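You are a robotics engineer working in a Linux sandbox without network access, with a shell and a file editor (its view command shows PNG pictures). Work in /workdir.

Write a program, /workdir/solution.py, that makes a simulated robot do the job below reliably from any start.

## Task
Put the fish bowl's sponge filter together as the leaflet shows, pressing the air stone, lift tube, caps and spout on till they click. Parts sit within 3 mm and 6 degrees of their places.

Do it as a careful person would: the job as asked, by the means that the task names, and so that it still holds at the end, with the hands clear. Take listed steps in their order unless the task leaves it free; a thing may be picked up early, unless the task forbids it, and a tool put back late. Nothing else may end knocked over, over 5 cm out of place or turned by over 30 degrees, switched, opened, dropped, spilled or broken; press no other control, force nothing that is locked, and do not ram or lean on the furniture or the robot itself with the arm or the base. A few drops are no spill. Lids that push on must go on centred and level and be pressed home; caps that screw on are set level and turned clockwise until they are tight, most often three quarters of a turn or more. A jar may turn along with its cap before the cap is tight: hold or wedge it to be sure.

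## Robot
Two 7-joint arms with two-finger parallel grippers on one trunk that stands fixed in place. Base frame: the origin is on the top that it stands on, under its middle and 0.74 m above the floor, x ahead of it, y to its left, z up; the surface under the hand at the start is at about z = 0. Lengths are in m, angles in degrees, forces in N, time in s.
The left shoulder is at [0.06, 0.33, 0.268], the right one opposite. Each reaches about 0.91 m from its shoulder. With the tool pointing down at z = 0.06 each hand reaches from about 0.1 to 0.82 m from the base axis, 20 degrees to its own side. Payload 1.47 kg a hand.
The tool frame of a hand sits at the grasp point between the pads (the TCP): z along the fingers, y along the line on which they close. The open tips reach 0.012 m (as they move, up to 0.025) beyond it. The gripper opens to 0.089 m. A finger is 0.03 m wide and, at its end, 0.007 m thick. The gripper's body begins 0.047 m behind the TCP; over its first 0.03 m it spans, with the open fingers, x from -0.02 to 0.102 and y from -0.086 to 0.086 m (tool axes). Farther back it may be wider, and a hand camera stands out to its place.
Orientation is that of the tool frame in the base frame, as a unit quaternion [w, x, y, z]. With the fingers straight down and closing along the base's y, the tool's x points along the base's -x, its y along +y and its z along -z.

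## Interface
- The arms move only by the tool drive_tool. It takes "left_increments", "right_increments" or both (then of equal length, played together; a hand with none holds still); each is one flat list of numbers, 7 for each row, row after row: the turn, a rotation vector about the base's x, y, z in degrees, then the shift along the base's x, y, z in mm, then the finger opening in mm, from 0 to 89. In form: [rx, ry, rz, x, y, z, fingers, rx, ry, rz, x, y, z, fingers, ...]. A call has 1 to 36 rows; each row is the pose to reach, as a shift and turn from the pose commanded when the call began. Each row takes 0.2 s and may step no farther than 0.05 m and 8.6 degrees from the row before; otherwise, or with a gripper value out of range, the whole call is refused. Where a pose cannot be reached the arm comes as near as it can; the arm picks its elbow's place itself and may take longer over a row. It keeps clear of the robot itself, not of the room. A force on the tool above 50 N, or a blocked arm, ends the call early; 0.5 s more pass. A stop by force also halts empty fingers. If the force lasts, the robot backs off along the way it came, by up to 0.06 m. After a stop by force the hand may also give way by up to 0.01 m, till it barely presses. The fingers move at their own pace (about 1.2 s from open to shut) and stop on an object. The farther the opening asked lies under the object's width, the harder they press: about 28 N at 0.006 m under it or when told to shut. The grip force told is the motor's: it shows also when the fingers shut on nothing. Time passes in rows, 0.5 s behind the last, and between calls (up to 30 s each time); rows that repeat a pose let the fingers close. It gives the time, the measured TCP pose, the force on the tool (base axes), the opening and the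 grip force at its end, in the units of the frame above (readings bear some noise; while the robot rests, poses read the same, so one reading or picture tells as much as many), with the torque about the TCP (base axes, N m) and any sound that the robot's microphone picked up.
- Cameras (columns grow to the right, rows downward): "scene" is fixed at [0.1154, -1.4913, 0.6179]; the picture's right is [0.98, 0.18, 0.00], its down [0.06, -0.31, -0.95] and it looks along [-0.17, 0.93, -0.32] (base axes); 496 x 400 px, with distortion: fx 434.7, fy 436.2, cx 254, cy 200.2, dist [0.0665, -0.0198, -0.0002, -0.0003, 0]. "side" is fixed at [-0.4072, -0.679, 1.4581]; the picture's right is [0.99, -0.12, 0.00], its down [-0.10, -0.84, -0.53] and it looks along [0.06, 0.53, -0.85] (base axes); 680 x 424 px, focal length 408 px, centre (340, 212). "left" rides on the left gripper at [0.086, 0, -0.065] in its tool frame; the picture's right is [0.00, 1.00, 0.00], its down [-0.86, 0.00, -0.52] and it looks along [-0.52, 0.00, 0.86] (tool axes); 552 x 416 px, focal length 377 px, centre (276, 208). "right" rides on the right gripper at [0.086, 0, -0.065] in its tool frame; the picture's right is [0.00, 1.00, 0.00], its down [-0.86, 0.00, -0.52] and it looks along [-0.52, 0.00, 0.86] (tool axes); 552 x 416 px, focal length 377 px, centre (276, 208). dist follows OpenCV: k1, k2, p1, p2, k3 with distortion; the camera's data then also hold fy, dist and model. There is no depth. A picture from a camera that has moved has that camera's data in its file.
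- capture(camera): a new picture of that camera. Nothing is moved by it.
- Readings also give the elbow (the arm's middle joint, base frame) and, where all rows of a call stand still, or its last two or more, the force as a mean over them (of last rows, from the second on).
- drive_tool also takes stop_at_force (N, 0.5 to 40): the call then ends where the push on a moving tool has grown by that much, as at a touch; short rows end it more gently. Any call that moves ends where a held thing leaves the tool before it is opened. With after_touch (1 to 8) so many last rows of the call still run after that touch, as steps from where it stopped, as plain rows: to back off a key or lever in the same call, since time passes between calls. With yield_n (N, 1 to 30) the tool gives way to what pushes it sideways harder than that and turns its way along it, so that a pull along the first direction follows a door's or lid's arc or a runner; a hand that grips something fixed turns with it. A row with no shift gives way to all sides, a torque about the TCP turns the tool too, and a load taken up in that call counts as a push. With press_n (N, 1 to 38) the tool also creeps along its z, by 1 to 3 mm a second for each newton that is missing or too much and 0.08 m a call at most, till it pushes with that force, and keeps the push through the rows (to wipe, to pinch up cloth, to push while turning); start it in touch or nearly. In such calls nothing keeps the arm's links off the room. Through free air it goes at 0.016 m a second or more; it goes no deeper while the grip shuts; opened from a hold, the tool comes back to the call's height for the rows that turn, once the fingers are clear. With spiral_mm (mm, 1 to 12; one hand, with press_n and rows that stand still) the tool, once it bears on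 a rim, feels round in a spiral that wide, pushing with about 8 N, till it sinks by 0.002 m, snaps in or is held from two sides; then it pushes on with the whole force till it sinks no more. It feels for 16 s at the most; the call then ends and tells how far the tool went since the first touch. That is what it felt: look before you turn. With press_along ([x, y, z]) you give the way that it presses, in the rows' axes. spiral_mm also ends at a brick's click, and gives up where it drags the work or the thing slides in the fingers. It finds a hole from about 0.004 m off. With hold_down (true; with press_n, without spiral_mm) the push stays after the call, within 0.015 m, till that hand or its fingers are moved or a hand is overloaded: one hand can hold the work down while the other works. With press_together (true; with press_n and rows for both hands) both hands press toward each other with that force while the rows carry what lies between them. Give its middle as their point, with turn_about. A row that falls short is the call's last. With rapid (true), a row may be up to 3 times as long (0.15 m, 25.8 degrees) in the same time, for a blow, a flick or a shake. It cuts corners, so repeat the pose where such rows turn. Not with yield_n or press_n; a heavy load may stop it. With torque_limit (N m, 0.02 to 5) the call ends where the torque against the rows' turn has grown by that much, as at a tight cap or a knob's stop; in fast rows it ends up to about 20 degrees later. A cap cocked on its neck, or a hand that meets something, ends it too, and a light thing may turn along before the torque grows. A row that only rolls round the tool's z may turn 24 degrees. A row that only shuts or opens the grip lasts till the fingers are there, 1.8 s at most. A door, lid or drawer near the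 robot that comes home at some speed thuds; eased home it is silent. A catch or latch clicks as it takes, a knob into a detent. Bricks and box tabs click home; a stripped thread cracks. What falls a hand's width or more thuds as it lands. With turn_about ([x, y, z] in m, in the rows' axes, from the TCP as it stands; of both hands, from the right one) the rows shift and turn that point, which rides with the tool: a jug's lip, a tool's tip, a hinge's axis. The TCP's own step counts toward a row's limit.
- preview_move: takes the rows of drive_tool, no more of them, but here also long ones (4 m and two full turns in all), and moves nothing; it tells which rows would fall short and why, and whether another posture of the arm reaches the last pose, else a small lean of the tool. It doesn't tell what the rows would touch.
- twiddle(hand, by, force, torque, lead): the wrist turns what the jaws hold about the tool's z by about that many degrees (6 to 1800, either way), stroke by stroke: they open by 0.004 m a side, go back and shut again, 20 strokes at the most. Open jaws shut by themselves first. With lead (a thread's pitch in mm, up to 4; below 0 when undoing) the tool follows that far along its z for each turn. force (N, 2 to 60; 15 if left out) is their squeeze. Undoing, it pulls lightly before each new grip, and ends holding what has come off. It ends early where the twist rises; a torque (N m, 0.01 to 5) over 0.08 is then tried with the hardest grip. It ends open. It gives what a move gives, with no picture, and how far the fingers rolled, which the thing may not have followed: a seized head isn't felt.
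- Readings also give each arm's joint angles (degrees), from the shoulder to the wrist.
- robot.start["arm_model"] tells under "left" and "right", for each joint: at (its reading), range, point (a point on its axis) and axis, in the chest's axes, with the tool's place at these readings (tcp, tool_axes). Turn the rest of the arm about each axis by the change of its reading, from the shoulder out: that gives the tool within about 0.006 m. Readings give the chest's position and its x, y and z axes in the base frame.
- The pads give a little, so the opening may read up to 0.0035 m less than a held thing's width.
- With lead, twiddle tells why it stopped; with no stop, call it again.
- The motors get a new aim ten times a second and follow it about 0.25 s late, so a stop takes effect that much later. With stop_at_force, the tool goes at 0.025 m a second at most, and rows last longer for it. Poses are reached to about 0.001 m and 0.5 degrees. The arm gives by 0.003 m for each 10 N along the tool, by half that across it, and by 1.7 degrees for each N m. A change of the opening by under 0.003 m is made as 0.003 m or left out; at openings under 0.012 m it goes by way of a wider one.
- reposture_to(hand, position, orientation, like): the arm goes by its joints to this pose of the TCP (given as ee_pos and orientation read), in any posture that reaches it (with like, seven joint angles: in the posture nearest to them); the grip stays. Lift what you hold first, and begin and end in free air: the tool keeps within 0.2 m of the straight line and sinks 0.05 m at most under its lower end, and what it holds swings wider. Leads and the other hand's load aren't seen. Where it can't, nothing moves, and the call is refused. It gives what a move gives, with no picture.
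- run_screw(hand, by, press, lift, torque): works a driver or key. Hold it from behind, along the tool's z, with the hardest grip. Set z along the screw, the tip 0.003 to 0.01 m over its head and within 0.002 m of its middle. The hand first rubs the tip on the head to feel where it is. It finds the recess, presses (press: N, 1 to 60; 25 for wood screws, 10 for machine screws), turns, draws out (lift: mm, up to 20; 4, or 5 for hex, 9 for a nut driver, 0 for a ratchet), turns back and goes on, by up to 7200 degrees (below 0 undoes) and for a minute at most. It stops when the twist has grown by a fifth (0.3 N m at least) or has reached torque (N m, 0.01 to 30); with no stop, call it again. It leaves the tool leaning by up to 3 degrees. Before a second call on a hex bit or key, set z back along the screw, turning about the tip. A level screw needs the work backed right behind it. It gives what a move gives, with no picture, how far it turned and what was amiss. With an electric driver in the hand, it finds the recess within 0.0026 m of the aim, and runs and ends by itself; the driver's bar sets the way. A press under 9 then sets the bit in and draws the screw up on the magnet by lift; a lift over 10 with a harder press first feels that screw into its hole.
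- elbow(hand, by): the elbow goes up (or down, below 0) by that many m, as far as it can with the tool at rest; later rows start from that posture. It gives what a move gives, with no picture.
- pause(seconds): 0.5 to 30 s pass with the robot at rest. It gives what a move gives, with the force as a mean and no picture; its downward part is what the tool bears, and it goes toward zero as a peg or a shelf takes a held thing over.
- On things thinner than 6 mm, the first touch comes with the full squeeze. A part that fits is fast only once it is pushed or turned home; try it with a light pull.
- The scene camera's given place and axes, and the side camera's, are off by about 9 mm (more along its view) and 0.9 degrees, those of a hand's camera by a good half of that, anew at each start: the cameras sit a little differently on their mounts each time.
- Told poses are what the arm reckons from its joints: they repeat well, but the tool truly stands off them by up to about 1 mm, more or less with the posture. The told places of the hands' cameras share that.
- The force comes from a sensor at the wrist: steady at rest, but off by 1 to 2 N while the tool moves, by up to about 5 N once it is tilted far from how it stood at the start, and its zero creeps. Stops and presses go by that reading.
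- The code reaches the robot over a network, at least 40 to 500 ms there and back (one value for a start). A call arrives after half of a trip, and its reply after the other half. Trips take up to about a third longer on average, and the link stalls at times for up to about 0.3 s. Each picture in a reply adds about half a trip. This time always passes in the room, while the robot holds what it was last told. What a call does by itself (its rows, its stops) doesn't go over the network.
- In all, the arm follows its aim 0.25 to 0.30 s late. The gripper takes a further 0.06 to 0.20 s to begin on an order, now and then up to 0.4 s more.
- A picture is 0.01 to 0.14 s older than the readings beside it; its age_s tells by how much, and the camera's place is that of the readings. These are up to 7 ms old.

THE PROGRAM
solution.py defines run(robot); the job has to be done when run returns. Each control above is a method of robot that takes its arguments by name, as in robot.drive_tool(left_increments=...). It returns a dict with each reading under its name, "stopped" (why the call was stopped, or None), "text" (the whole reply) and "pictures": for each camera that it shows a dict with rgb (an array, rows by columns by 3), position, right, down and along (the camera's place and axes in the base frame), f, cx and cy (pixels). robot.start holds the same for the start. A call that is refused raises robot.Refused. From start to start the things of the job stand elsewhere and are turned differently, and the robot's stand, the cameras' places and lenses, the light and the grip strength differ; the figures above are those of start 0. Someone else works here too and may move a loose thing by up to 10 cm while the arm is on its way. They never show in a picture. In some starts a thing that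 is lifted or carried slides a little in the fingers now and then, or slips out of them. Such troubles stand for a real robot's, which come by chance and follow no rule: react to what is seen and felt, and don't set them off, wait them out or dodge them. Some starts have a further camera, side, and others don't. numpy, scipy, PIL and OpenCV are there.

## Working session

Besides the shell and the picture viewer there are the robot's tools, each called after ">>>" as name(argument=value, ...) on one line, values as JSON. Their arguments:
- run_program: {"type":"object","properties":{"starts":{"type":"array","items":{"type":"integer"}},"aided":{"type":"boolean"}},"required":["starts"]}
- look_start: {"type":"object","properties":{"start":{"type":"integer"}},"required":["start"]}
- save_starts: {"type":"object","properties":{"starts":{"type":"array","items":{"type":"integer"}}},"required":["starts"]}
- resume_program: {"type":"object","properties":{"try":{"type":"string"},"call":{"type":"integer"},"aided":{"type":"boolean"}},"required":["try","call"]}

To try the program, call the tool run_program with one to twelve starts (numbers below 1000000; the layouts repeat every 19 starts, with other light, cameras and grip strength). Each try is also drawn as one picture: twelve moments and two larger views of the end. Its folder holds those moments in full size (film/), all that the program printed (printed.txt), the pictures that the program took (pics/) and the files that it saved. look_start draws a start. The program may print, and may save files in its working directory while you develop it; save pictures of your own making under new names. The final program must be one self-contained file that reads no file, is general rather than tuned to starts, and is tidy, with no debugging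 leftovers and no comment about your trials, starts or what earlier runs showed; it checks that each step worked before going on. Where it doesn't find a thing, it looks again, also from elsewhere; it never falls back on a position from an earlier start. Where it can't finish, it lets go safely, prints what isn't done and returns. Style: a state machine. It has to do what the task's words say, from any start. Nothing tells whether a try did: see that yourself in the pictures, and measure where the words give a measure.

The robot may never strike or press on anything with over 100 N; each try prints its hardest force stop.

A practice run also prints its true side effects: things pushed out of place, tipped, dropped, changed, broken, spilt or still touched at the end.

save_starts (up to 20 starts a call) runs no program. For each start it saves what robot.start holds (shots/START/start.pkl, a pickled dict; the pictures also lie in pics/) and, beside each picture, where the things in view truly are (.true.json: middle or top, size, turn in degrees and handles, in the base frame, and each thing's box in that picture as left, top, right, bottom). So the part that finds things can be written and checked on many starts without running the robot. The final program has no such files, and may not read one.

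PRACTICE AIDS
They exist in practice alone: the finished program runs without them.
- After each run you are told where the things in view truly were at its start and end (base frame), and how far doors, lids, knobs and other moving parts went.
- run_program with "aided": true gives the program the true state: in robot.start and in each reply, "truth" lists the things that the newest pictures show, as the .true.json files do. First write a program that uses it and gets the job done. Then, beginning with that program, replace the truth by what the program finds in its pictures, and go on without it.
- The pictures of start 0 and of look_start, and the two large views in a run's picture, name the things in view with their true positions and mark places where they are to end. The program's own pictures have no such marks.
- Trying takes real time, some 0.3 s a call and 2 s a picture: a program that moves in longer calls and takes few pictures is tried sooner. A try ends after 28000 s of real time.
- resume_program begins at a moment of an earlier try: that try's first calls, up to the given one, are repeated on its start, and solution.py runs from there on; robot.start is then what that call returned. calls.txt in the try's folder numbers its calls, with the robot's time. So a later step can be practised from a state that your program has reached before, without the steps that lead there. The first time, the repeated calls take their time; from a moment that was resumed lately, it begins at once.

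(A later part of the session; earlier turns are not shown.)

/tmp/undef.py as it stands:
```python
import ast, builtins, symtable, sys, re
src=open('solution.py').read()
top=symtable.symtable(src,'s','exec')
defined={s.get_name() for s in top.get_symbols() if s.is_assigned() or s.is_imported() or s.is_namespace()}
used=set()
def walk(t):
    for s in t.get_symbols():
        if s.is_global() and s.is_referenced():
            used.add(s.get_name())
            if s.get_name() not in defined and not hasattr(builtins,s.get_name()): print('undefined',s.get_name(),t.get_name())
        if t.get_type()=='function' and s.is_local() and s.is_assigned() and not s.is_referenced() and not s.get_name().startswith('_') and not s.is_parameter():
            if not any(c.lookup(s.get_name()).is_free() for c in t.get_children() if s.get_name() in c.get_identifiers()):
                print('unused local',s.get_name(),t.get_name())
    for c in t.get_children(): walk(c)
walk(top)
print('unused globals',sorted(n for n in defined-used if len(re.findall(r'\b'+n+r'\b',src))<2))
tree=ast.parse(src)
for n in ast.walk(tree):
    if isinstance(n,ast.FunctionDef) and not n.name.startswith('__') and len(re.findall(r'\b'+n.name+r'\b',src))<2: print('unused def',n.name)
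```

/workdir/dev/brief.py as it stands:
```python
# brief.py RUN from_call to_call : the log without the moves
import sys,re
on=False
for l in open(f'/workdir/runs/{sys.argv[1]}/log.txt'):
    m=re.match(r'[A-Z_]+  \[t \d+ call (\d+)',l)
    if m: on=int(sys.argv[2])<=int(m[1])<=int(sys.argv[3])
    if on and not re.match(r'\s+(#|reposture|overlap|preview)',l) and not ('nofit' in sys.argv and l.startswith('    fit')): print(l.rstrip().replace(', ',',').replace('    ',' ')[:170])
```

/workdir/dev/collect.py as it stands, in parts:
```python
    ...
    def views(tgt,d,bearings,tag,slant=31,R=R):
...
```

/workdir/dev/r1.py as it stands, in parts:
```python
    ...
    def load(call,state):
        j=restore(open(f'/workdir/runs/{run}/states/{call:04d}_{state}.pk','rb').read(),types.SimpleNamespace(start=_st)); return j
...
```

>>> run_program(starts=[155,156,157,158,159,160], aided=true)

```text
start 155: the program ran to its end; ended at 1610 s after 846 calls; force stops 0; side effects: none; picture: runs/048_start155/film.png
truly, at the start (base frame, m): strainer tube middle [0.315, 0.08, 0.055], turned -90.0 degrees; coarse filter sponge middle [0.356, 0.241, 0.025], turned -101.0 degrees; fine filter sponge middle [0.309, -0.307, 0.02], turned 136.0 degrees; strainer tube middle [0.255, 0.08, 0.055], turned -90.0 degrees; coarse filter sponge middle [0.197, 0.184, 0.025], turned -101.0 degrees; fine filter sponge middle [0.13, -0.056, 0.02], turned -142.0 degrees; lift tube middle [0.315, -0.13, 0.058], turned -90.0 degrees; filter spout middle [0.24, -0.131, 0.023], turned -111.0 degrees; strainer cap middle [0.13, 0.018, 0.007], turned -55.0 degrees; strainer cap middle [0.18, -0.163, 0.016], turned -167.0 degrees; filter leaflet middle [0.5, -0.072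, 0.133], turned -88.0 degrees; filter foot middle [0.286, -0.025, 0.028], turned -90.0 degrees; beige work board middle [0.26, -0.025, 0.014], turned -90.0 degrees; second window handle middle [0.679, 0.257, 0.537], turned to 0.0 degrees (shut 0.0, open 90.0); candle cup middle [0.34, 0.295, 0.026], turned -90.0 degrees; candle cup middle [0.26, 0.295, 0.026], turned -90.0 degrees
truly, at the end (base frame, m): strainer tube middle [0.281, -0.059, 0.061], turned -27.0 degrees; coarse filter sponge middle [0.281, -0.06, 0.051], turned -32.0 degrees; fine filter sponge middle [0.282, -0.059, 0.082], turned 158.0 degrees; strainer tube middle [0.282, 0.009, 0.061], turned 15.0 degrees; coarse filter sponge middle [0.282, 0.009, 0.051], turned -30.0 degrees; fine filter sponge middle [0.282, 0.009, 0.082], turned 172.0 degrees; lift tube middle [0.282, -0.025, 0.082], turned 89.0 degrees; filter spout middle [0.037, 0.05, 0.011], turned 120.0 degrees; strainer cap middle [0.282, 0.009, 0.105], turned -149.0 degrees; strainer cap middle [0.281, -0.059, 0.105], turned 126.0 degrees; crystal ball middle [0.18, 0.78, 0.028], turned -90.0 degrees; crystal ball middle [0.26, 0.78, 0.028], turned -90.0 degrees; crystal ball middle [0.34, 0.78, 0.028], turned -90.0 degrees; spool spacer middle [0.17, 0.6, 0.016], turned -90.0 degrees; pink candle middle [0.17, 0.538, 0.059], turned -90.0 degrees; green candle middle [0.17, 0.493, 0.059], turned -90.0 degrees
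truly, parts that move: second window handle turns from 0 (shut) to 90 (open) degrees: 0 at the start, 0 to 0 on the way, 0 at the end
air stone fitted
lift tube fitted
strainer tube fitted
strainer tube fitted
thread: the coarse sponge does not go on
recover: the coarse sponge is no longer between the fingers
check: the coarse sponge is not in its place
coarse sponge fitted
coarse sponge fitted
thread: the fine sponge does not go on
recover: the fine sponge is no longer between the fingers
check: the fine sponge is not in its place
fine sponge fitted
fine sponge fitted
thread: the cap does not go on
recover: the cap is no longer between the fingers
cap fitted
thread: the cap does not go on
recover: the cap is no longer between the fingers
cap fitted
thread: the spout does not go on
recover: the spout is no longer between the fingers
check: the spout is not in its place
thread: the spout does not go on
recover: the spout is no longer between the fingers
check: the spout is not in its place
inspect: no camera gets a view of that place
check: the spout is not in its place
inspect: no camera gets a view of that place
inspect: no camera gets a view of that place
not done: spout

start 156: the program ran to its end; ended at 1465 s after 839 calls; force stops 1, the hardest at 50 N; side effects: none; picture: runs/048_start156/film.png
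truly, at the start (base frame, m): strainer tube middle [0.315, 0.18, 0.055], turned -90.0 degrees; coarse filter sponge middle [0.333, 0.301, 0.025], turned -151.0 degrees; fine filter sponge middle [0.326, -0.104, 0.025], turned -109.0 degrees; strainer tube middle [0.255, 0.18, 0.055], turned -90.0 degrees; coarse filter sponge middle [0.218, 0.282, 0.025], turned 111.0 degrees; fine filter sponge middle [0.22, -0.152, 0.025], turned -38.0 degrees; air stone middle [0.162, -0.072, 0.014], turned -11.0 degrees; lift tube middle [0.315, -0.03, 0.058], turned -90.0 degrees; filter spout middle [0.128, -0.045, 0.011], turned -79.0 degrees; strainer cap middle [0.171, 0.166, 0.016], turned -112.0 degrees; strainer cap middle [0.145, 0.113, 0.013], turned -171.0 degrees; candle cup middle [0.34, 0.395, 0.026], turned -90.0 degrees; drip dish middle [0.35, 0.47, 0.016], turned -90.0 degrees; candle cup middle [0.26, 0.395, 0.026], turned -90.0 degrees; drip dish middle [0.265, 0.47, 0.016], turned -90.0 degrees; filter leaflet middle [0.5, 0.131, 0.133], turned -88.0 degrees
truly, at the end (base frame, m): strainer tube middle [0.28, 0.041, 0.061], turned 170.0 degrees; coarse filter sponge middle [0.279, 0.041, 0.051], turned 170.0 degrees; fine filter sponge middle [0.279, 0.109, 0.082], turned 149.0 degrees; coarse filter sponge middle [0.279, 0.109, 0.051], turned 144.0 degrees; fine filter sponge middle [0.28, 0.041, 0.082], turned -148.0 degrees; lift tube middle [0.279, 0.075, 0.082], turned 121.0 degrees; filter spout middle [0.271, 0.075, 0.137], turned -90.0 degrees; strainer cap middle [0.279, 0.109, 0.105], turned 111.0 degrees; strainer cap middle [0.28, 0.041, 0.105], turned 121.0 degrees; pink candle middle [0.17, 0.638, 0.059], turned -90.0 degrees; crystal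 ball middle [0.18, 0.88, 0.028], turned -90.0 degrees; crystal ball middle [0.26, 0.88, 0.028], turned -90.0 degrees; green candle middle [0.17, 0.593, 0.059], turned -90.0 degrees; candle holder base middle [0.3, 0.675, 0.105], turned -90.0 degrees; cream candle middle [0.17, 0.548, 0.059], turned -90.0 degrees; dark green work board middle [0.26, 0.675, 0.005], turned -90.0 degrees
air stone fitted
lift tube fitted
strainer tube fitted
strainer tube fitted
thread: the coarse sponge does not go on
recover: the coarse sponge is no longer between the fingers
check: the coarse sponge is not in its place
coarse sponge fitted
coarse sponge fitted
thread: the fine sponge does not go on
recover: the fine sponge is no longer between the fingers
check: the fine sponge is not in its place
fine sponge fitted
align: the left arm was stopped on its way
recover: the fine sponge is no longer between the fingers
fine sponge fitted
thread: the cap does not go on
recover: the cap is no longer between the fingers
thread: the cap does not go on
recover: the cap is no longer between the fingers
cap fitted
cap fitted
thread: the spout does not go on
recover: the spout is no longer between the fingers
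check: the spout is not in its place
thread: the spout does not go on
recover: the spout is no longer between the fingers
spout fitted
the filter is put together

start 157: the program ran to its end; ended at 1936 s after 983 calls; force stops 0; side effects: none; picture: runs/048_start157/film.png
truly, at the start (base frame, m): strainer tube middle [0.365, 0.13, 0.055], turned -90.0 degrees; coarse filter sponge middle [0.369, 0.198, 0.025], turned 91.0 degrees; fine filter sponge middle [0.418, -0.254, 0.02], turned 49.0 degrees; strainer tube middle [0.305, 0.13, 0.055], turned -90.0 degrees; coarse filter sponge middle [0.246, 0.283, 0.025], turned -9.0 degrees; fine filter sponge middle [0.182, -0.092, 0.02], turned -132.0 degrees; air stone middle [0.301, -0.209, 0.014], turned -139.0 degrees; lift tube middle [0.365, -0.08, 0.058], turned -90.0 degrees; filter spout middle [0.242, -0.01, 0.023], turned 127.0 degrees; strainer cap middle [0.218, 0.142, 0.016], turned -179.0 degrees; strainer cap middle [0.4, 0.297, 0.012], turned 63.0 degrees; filter leaflet middle [0.552, 0.01, 0.133], turned -91.0 degrees; filter foot middle [0.336, 0.025, 0.028], turned -90.0 degrees; beige work board middle [0.31, 0.025, 0.014], turned -90.0 degrees; candle cup middle [0.31, 0.345, 0.026], turned -90.0 degrees; candle cup middle [0.39, 0.345, 0.026], turned -90.0 degrees
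truly, at the end (base frame, m): strainer tube middle [0.33, -0.009, 0.061], turned -8.0 degrees; coarse filter sponge middle [0.33, 0.06, 0.051], turned -102.0 degrees; fine filter sponge middle [0.331, -0.009, 0.082], turned -125.0 degrees; strainer tube middle [0.33, 0.059, 0.061], turned -179.0 degrees; coarse filter sponge middle [0.331, -0.009, 0.051], turned -53.0 degrees; fine filter sponge middle [0.33, 0.06, 0.082], turned 17.0 degrees; lift tube middle [0.33, 0.025, 0.082], turned 90.0 degrees; filter spout middle [0.322, 0.025, 0.137], turned -89.0 degrees; strainer cap middle [0.33, -0.009, 0.105], turned 92.0 degrees; crystal ball middle [0.23, 0.83, 0.028], turned -90.0 degrees; crystal ball middle [0.31, 0.83, 0.028], turned -90.0 degrees; pink candle middle [0.22, 0.588, 0.059], turned -90.0 degrees; green candle middle [0.22, 0.543, 0.059], turned -90.0 degrees; crystal ball middle [0.39, 0.83, 0.028], turned -90.0 degrees; dark green work board middle [0.31, 0.625, 0.005], turned -90.0 degrees; candle block middle [0.22, 0.543, 0.022], turned -90.0 degrees
air stone fitted
lift tube fitted
strainer tube fitted
strainer tube fitted
thread: the coarse sponge does not go on
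recover: the coarse sponge is no longer between the fingers
check: the coarse sponge is not in its place
coarse sponge fitted
coarse sponge fitted
thread: the fine sponge does not go on
recover: the fine sponge is no longer between the fingers
check: the fine sponge is not in its place
fine sponge fitted
fine sponge fitted
thread: the cap does not go on
recover: the cap is no longer between the fingers
cap fitted
thread: the cap does not go on
recover: the cap is no longer between the fingers
cap fitted
thread: the spout does not go on
recover: the spout is no longer between the fingers
check: the spout is not in its place
thread: the spout does not go on
recover: the spout is no longer between the fingers
check: the spout is not in its place
pick: the grip on the spout is 36 mm wide
pick: the spout is no longer under the hand
spout fitted
the filter is put together

start 158: the program ran to its end; ended at 1119 s after 642 calls; force stops 0; side effects: none; picture: runs/048_start158/film.png
truly, at the start (base frame, m): strainer tube middle [0.415, 0.13, 0.055], turned -90.0 degrees; coarse filter sponge middle [0.382, 0.283, 0.025], turned 142.0 degrees; fine filter sponge middle [0.484, -0.246, 0.02], turned -44.0 degrees; strainer tube middle [0.355, 0.13, 0.055], turned -90.0 degrees; coarse filter sponge middle [0.272, 0.223, 0.025], turned 162.0 degrees; fine filter sponge middle [0.23, 0.121, 0.02], turned -151.0 degrees; air stone middle [0.257, -0.252, 0.005], turned 91.0 degrees; lift tube middle [0.415, -0.08, 0.058], turned -90.0 degrees; filter spout middle [0.302, 0.001, 0.023], turned -165.0 degrees; strainer cap middle [0.267, 0.29, 0.013], turned 169.0 degrees; strainer cap middle [0.462, 0.163, 0.016], turned 40.0 degrees; filter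 foot middle [0.386, 0.025, 0.028], turned -90.0 degrees; beige work board middle [0.36, 0.025, 0.014], turned -90.0 degrees; filter leaflet middle [0.604, 0.048, 0.133], turned -87.0 degrees; candle cup middle [0.36, 0.345, 0.026], turned -90.0 degrees; candle cup middle [0.44, 0.345, 0.026], turned -90.0 degrees
truly, at the end (base frame, m): strainer tube middle [0.381, -0.009, 0.061], turned -26.0 degrees; coarse filter sponge middle [0.38, -0.009, 0.051], turned 125.0 degrees; fine filter sponge middle [0.38, -0.009, 0.082], turned 78.0 degrees; strainer tube middle [0.381, 0.059, 0.061], turned 171.0 degrees; coarse filter sponge middle [0.38, 0.059, 0.051], turned -39.0 degrees; fine filter sponge middle [0.381, 0.059, 0.082], turned -134.0 degrees; lift tube middle [0.38, 0.025, 0.082], turned 90.0 degrees; filter spout middle [0.372, 0.025, 0.137], turned -90.0 degrees; strainer cap middle [0.381, -0.009, 0.105], turned 162.0 degrees; strainer cap middle [0.381, 0.059, 0.105], turned -62.0 degrees; crystal ball middle [0.28, 0.83, 0.028], turned -90.0 degrees; pink candle middle [0.27, 0.588, 0.059], turned -90.0 degrees; crystal ball middle [0.36, 0.83, 0.028], turned -90.0 degrees; green candle middle [0.27, 0.543, 0.059], turned -90.0 degrees; candle block middle [0.27, 0.543, 0.022], turned -90.0 degrees; cream candle middle [0.27, 0.498, 0.059], turned -90.0 degrees
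air stone fitted
lift tube fitted
strainer tube fitted
strainer tube fitted
thread: the coarse sponge does not go on
recover: the coarse sponge is no longer between the fingers
check: the coarse sponge is not in its place
coarse sponge fitted
coarse sponge fitted
thread: the fine sponge does not go on
align: the fine sponge is no longer between the fingers
pick: the hand was stopped as it rose
recover: the fine sponge is no longer between the fingers
check: the fine sponge is not in its place
fine sponge fitted
fine sponge fitted
thread: the cap does not go on
recover: the cap is no longer between the fingers
cap fitted
thread: the cap does not go on
recover: the cap is no longer between the fingers
cap fitted
thread: the spout does not go on
recover: the spout is no longer between the fingers
spout fitted
the filter is put together

start 159: the program ran to its end; ended at 1994 s after 907 calls; force stops 0; side effects: none; picture: runs/048_start159/film.png
truly, at the start (base frame, m): strainer tube middle [0.415, 0.23, 0.055], turned -90.0 degrees; coarse filter sponge middle [0.227, 0.361, 0.02], turned 95.0 degrees; fine filter sponge middle [0.369, -0.131, 0.025], turned -118.0 degrees; strainer tube middle [0.355, 0.23, 0.055], turned -90.0 degrees; coarse filter sponge middle [0.369, 0.35, 0.025], turned 95.0 degrees; fine filter sponge middle [0.231, 0.191, 0.02], turned 26.0 degrees; air stone middle [0.485, 0.283, 0.005], turned -65.0 degrees; lift tube middle [0.415, 0.02, 0.058], turned -90.0 degrees; filter spout middle [0.219, -0.093, 0.011], turned -92.0 degrees; strainer cap middle [0.3, 0.107, 0.016], turned 86.0 degrees; strainer cap middle [0.468, 0.35, 0.016], turned -158.0 degrees; candle cup middle [0.44, 0.445, 0.026], turned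 -90.0 degrees; candle cup middle [0.36, 0.445, 0.026], turned -90.0 degrees; drip dish middle [0.45, 0.52, 0.016], turned -90.0 degrees; filter leaflet middle [0.595, 0.125, 0.133], turned -90.0 degrees; drip dish middle [0.365, 0.52, 0.016], turned -90.0 degrees
truly, at the end (base frame, m): strainer tube middle [0.38, 0.092, 0.061], turned -164.0 degrees; coarse filter sponge middle [0.38, 0.092, 0.051], turned 66.0 degrees; fine filter sponge middle [0.38, 0.092, 0.082], turned 170.0 degrees; coarse filter sponge middle [0.381, 0.16, 0.051], turned -117.0 degrees; fine filter sponge middle [0.381, 0.16, 0.082], turned 107.0 degrees; lift tube middle [0.38, 0.126, 0.082], turned 74.0 degrees; filter spout middle [0.372, 0.126, 0.137], turned -89.0 degrees; strainer cap middle [0.38, 0.16, 0.105], turned 150.0 degrees; strainer cap middle [0.38, 0.092, 0.105], turned 156.0 degrees; pink candle middle [0.27, 0.688, 0.059], turned -90.0 degrees; green candle middle [0.27, 0.643, 0.059], turned -90.0 degrees; cream candle middle [0.27, 0.598, 0.059], turned -90.0 degrees; crystal ball middle [0.28, 0.93, 0.028], turned -90.0 degrees; candle block middle [0.27, 0.643, 0.022], turned -90.0 degrees; crystal ball middle [0.36, 0.93, 0.028], turned -90.0 degrees; dark green work board middle [0.36, 0.725, 0.005], turned -90.0 degrees
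air stone fitted
lift tube fitted
strainer tube fitted
strainer tube fitted
thread: the coarse sponge does not go on
recover: the coarse sponge is no longer between the fingers
check: the coarse sponge is not in its place
coarse sponge fitted
coarse sponge fitted
thread: the fine sponge does not go on
recover: the fine sponge is no longer between the fingers
fine sponge fitted
fine sponge fitted
thread: the cap does not go on
recover: the cap is no longer between the fingers
thread: the cap does not go on
recover: the cap is no longer between the fingers
cap fitted
cap fitted
thread: the spout does not go on
recover: the spout is no longer between the fingers
check: the spout is not in its place
thread: the spout does not go on
recover: the spout is no longer between the fingers
spout fitted
the filter is put together

start 160: the program ran to its end; ended at 1506 s after 881 calls; force stops 0; side effects: none; picture: runs/048_start160/film.png
truly, at the start (base frame, m): strainer tube middle [0.415, 0.13, 0.055], turned -90.0 degrees; coarse filter sponge middle [0.305, -0.033, 0.025], turned -8.0 degrees; fine filter sponge middle [0.453, -0.133, 0.025], turned 51.0 degrees; strainer tube middle [0.355, 0.13, 0.055], turned -90.0 degrees; coarse filter sponge middle [0.379, 0.195, 0.025], turned -36.0 degrees; fine filter sponge middle [0.253, -0.196, 0.025], turned 129.0 degrees; lift tube middle [0.415, -0.08, 0.058], turned -90.0 degrees; filter spout middle [0.366, -0.26, 0.011], turned 45.0 degrees; strainer cap middle [0.262, 0.069, 0.016], turned 19.0 degrees; strainer cap middle [0.243, 0.149, 0.013], turned -113.0 degrees; candle cup middle [0.44, 0.345, 0.026], turned -90.0 degrees; filter leaflet middle [0.603, 0.022, 0.133], turned -88.0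 degrees; candle cup middle [0.36, 0.345, 0.026], turned -90.0 degrees; filter foot middle [0.386, 0.025, 0.028], turned -90.0 degrees; beige work board middle [0.36, 0.025, 0.014], turned -90.0 degrees; drip dish middle [0.45, 0.42, 0.016], turned -90.0 degrees
truly, at the end (base frame, m): strainer tube middle [0.378, -0.004, 0.061], turned -28.0 degrees; coarse filter sponge middle [0.38, 0.063, 0.051], turned -124.0 degrees; fine filter sponge middle [0.38, 0.063, 0.082], turned 46.0 degrees; strainer tube middle [0.38, 0.063, 0.061], turned 164.0 degrees; coarse filter sponge middle [0.378, -0.004, 0.051], turned 10.0 degrees; fine filter sponge middle [0.379, -0.004, 0.082], turned -68.0 degrees; lift tube middle [0.379, 0.03, 0.082], turned 90.0 degrees; filter spout middle [0.37, 0.029, 0.137], turned -89.0 degrees; strainer cap middle [0.378, -0.004, 0.105], turned -122.0 degrees; strainer cap middle [0.38, 0.063, 0.105], turned 153.0 degrees; crystal ball middle [0.28, 0.83, 0.028], turned -90.0 degrees; crystal ball middle [0.36, 0.83, 0.028], turned -90.0 degrees; candle block middle [0.27, 0.543, 0.022], turned -90.0 degrees; cream candle middle [0.27, 0.498, 0.059], turned -90.0 degrees; dark green work board middle [0.36, 0.625, 0.005], turned -90.0 degrees; crystal ball middle [0.44, 0.83, 0.028], turned -90.0 degrees
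air stone fitted
lift tube fitted
strainer tube fitted
strainer tube fitted
thread: the coarse sponge does not go on
recover: the coarse sponge is no longer between the fingers
check: the coarse sponge is not in its place
coarse sponge fitted
coarse sponge fitted
thread: the fine sponge does not go on
recover: the fine sponge is no longer between the fingers
check: the fine sponge is not in its place
fine sponge fitted
fine sponge fitted
thread: the cap does not go on
recover: the cap is no longer between the fingers
thread: the cap does not go on
recover: the cap is no longer between the fingers
set_down: something is on the spot that looked free
recover: the cap is no longer between the fingers
cap fitted
cap fitted
thread: the spout does not go on
recover: the spout is no longer between the fingers
spout fitted
the filter is put together
```

```bash
cd /workdir && grep -n -B3 "passed its limit" runs/048_start156/log.txt | cut -c1-150; awk '/^[A-Z_]+  \[/{st=$0} /passed its limit/{print st}' runs/048_start156/log.txt; python3 dev/brief.py 048_start155 0 9999 nofit | grep -n "loose\|SEARCH\|INSPECT" | tail -12; python3 - <<'E'
import pickle
f=open('/workdir/runs/048_start155/views.pk','rb'); M=[]
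while True:
    try: M.append(pickle.load(f))
    except EOFError: break
print([m['n'] for m in M if any('spout' in t['name'] and t['centre'][0]<0.06 for t in m['truth'] or [])])
E
```

```text
731-      #549 n2 d[-0.4, -0.3, -1.5]  p [282.8, 110.5, 140.7] F [5.9, 3.3, 41.6] w0.0 g22.0   
732-      #550 n2 d[-0.5, -0.5, -1.5]  p [282.6, 111.0, 140.5] F [6.0, 3.4, 44.2] w0.0 g22.5   
733-      #551 n2 d[-0.4, -0.7, -1.5]  p [282.6, 110.3, 140.5] F [6.0, 3.6, 45.7] w0.0 g22.6   
734:      #552 n2 d[4.6, 8.2, 18.6]  p [279.1, 107.5, 136.3] F [1.1, -0.3, 3.3] w0.0 g16.6  snap heard: snap stopped in row 2 (right hand): the force 
PUSH  [t 914 call 519 pic 100 right] cap
306:SEARCH  [t 1333 call 701 pic 129 right] spout
308:INSPECT  [t 1397 call 731 pic 135 right] spout
314: loose []
316:SEARCH  [t 1411 call 743 pic 138 right] spout
328: loose []
330:SEARCH  [t 1435 call 759 pic 144 right] spout
332:INSPECT  [t 1501 call 790 pic 152 right] spout
338: loose []
340:SEARCH  [t 1520 call 803 pic 155 right] spout
342:INSPECT  [t 1586 call 832 pic 161 right] spout
348: loose []
350:SEARCH  [t 1600 call 844 pic 164 right] spout
[122, 123, 124, 125, 126, 127, 128, 129, 130, 131, 132, 133, 134, 135, 136, 137, 138, 139, 140, 141, 142, 143, 144, 145, 146, 147, 148, 149, 150, 151, 152, 153, 154, 155, 156, 157, 158, 159, 160, 161, 162, 163]
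```

View /workdir/runs/048_start155/film.png

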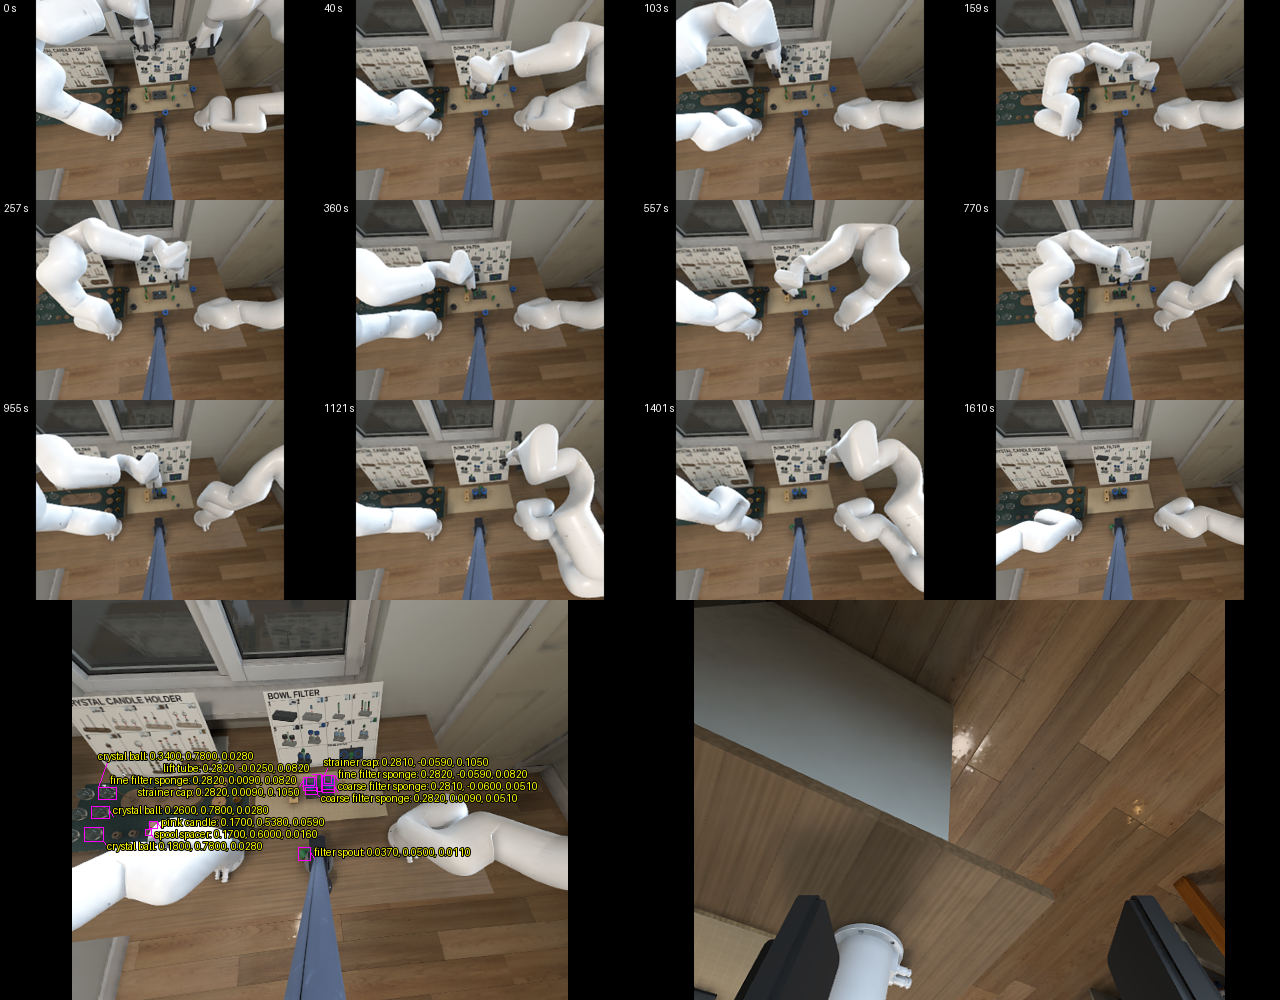

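```bash
cd /workdir && dev/build.sh final && python3 /tmp/undef.py; awk 'length>120' solution.py | wc -l; wc -l solution.py; grep -n -i -E "debug|DROPS|pickle|open\(|truth|trial|start [0-9]|run [0-9]" solution.py | head -20; cp solution.py /tmp/final_049.py; rm -rf /tmp/src_049; cp -r src /tmp/src_049; cat dev/build.sh
```

```text
2601 solution.py
unused local hit skin
unused local shift pinched
unused local tip finger_solids
unused local half finger_solids
unused local tip link_solids
unused local half link_solids
unused local outline link_solids
unused local side link_solids
unused local tip tip_skin
unused local cells gaps
unused local skin raised
unused local height ways_out
unused local way genexpr
unused local eye outline
unused local k genexpr
unused local rolls attitudes
unused local facing marking
unused local band marking
unused local stats blob_middles
unused local middles blob_middles
unused local y mat_edge
unused local line find_leaflet
unused local point face_inlet
unused local centre find_assembly
unused local pose seat_goals
unused local onward goals_on
unused local rolls rest_goals
unused local attitudes makeshift_goals
unused local facing view_pairs
unused local target survey
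unused local sway survey
unused local top push
unused globals []
unused def survey
unused def sort_out
unused def choose
unused def inspect
unused def make_room
unused def clear_away
unused def align
unused def thread
unused def reseat
unused def true_up
unused def twist
unused def review
unused def recover
unused def give_up
0
2601 solution.py
894:        backdrops = [thing for thing in things if thing.kind.colour == "dark" and colour not in ("dark", None)]
895:        blind = self.mask([thing for thing in things if thing not in backdrops], 2)
897:        return blind | (self.mask(backdrops, 2) & (self.share(colour) < 0.5)) if backdrops else blind
#!/bin/bash
# build.sh [setbacks [snapshot]] -> development build (env DROPS="'lift','cap'", STOP=n parts); build.sh final -> clean build
cd /workdir
if [ "$1" = final ]; then cat src/p[0-9]_*.py > solution.py; else (cat src/p[0-9]_*.py dev/hooks.py; echo "SETBACKS=${1:-25}; DROPS=[$DROPS]; STOP=${STOP:-99}"; [ -n "$2" ] && echo "RESUME='$(base64 -w0 $2)'") > solution.py; fi
python3 -c "import ast;ast.parse(open('solution.py').read())" && wc -l solution.py; python3 -m pyflakes solution.py 2>/dev/null | head
```

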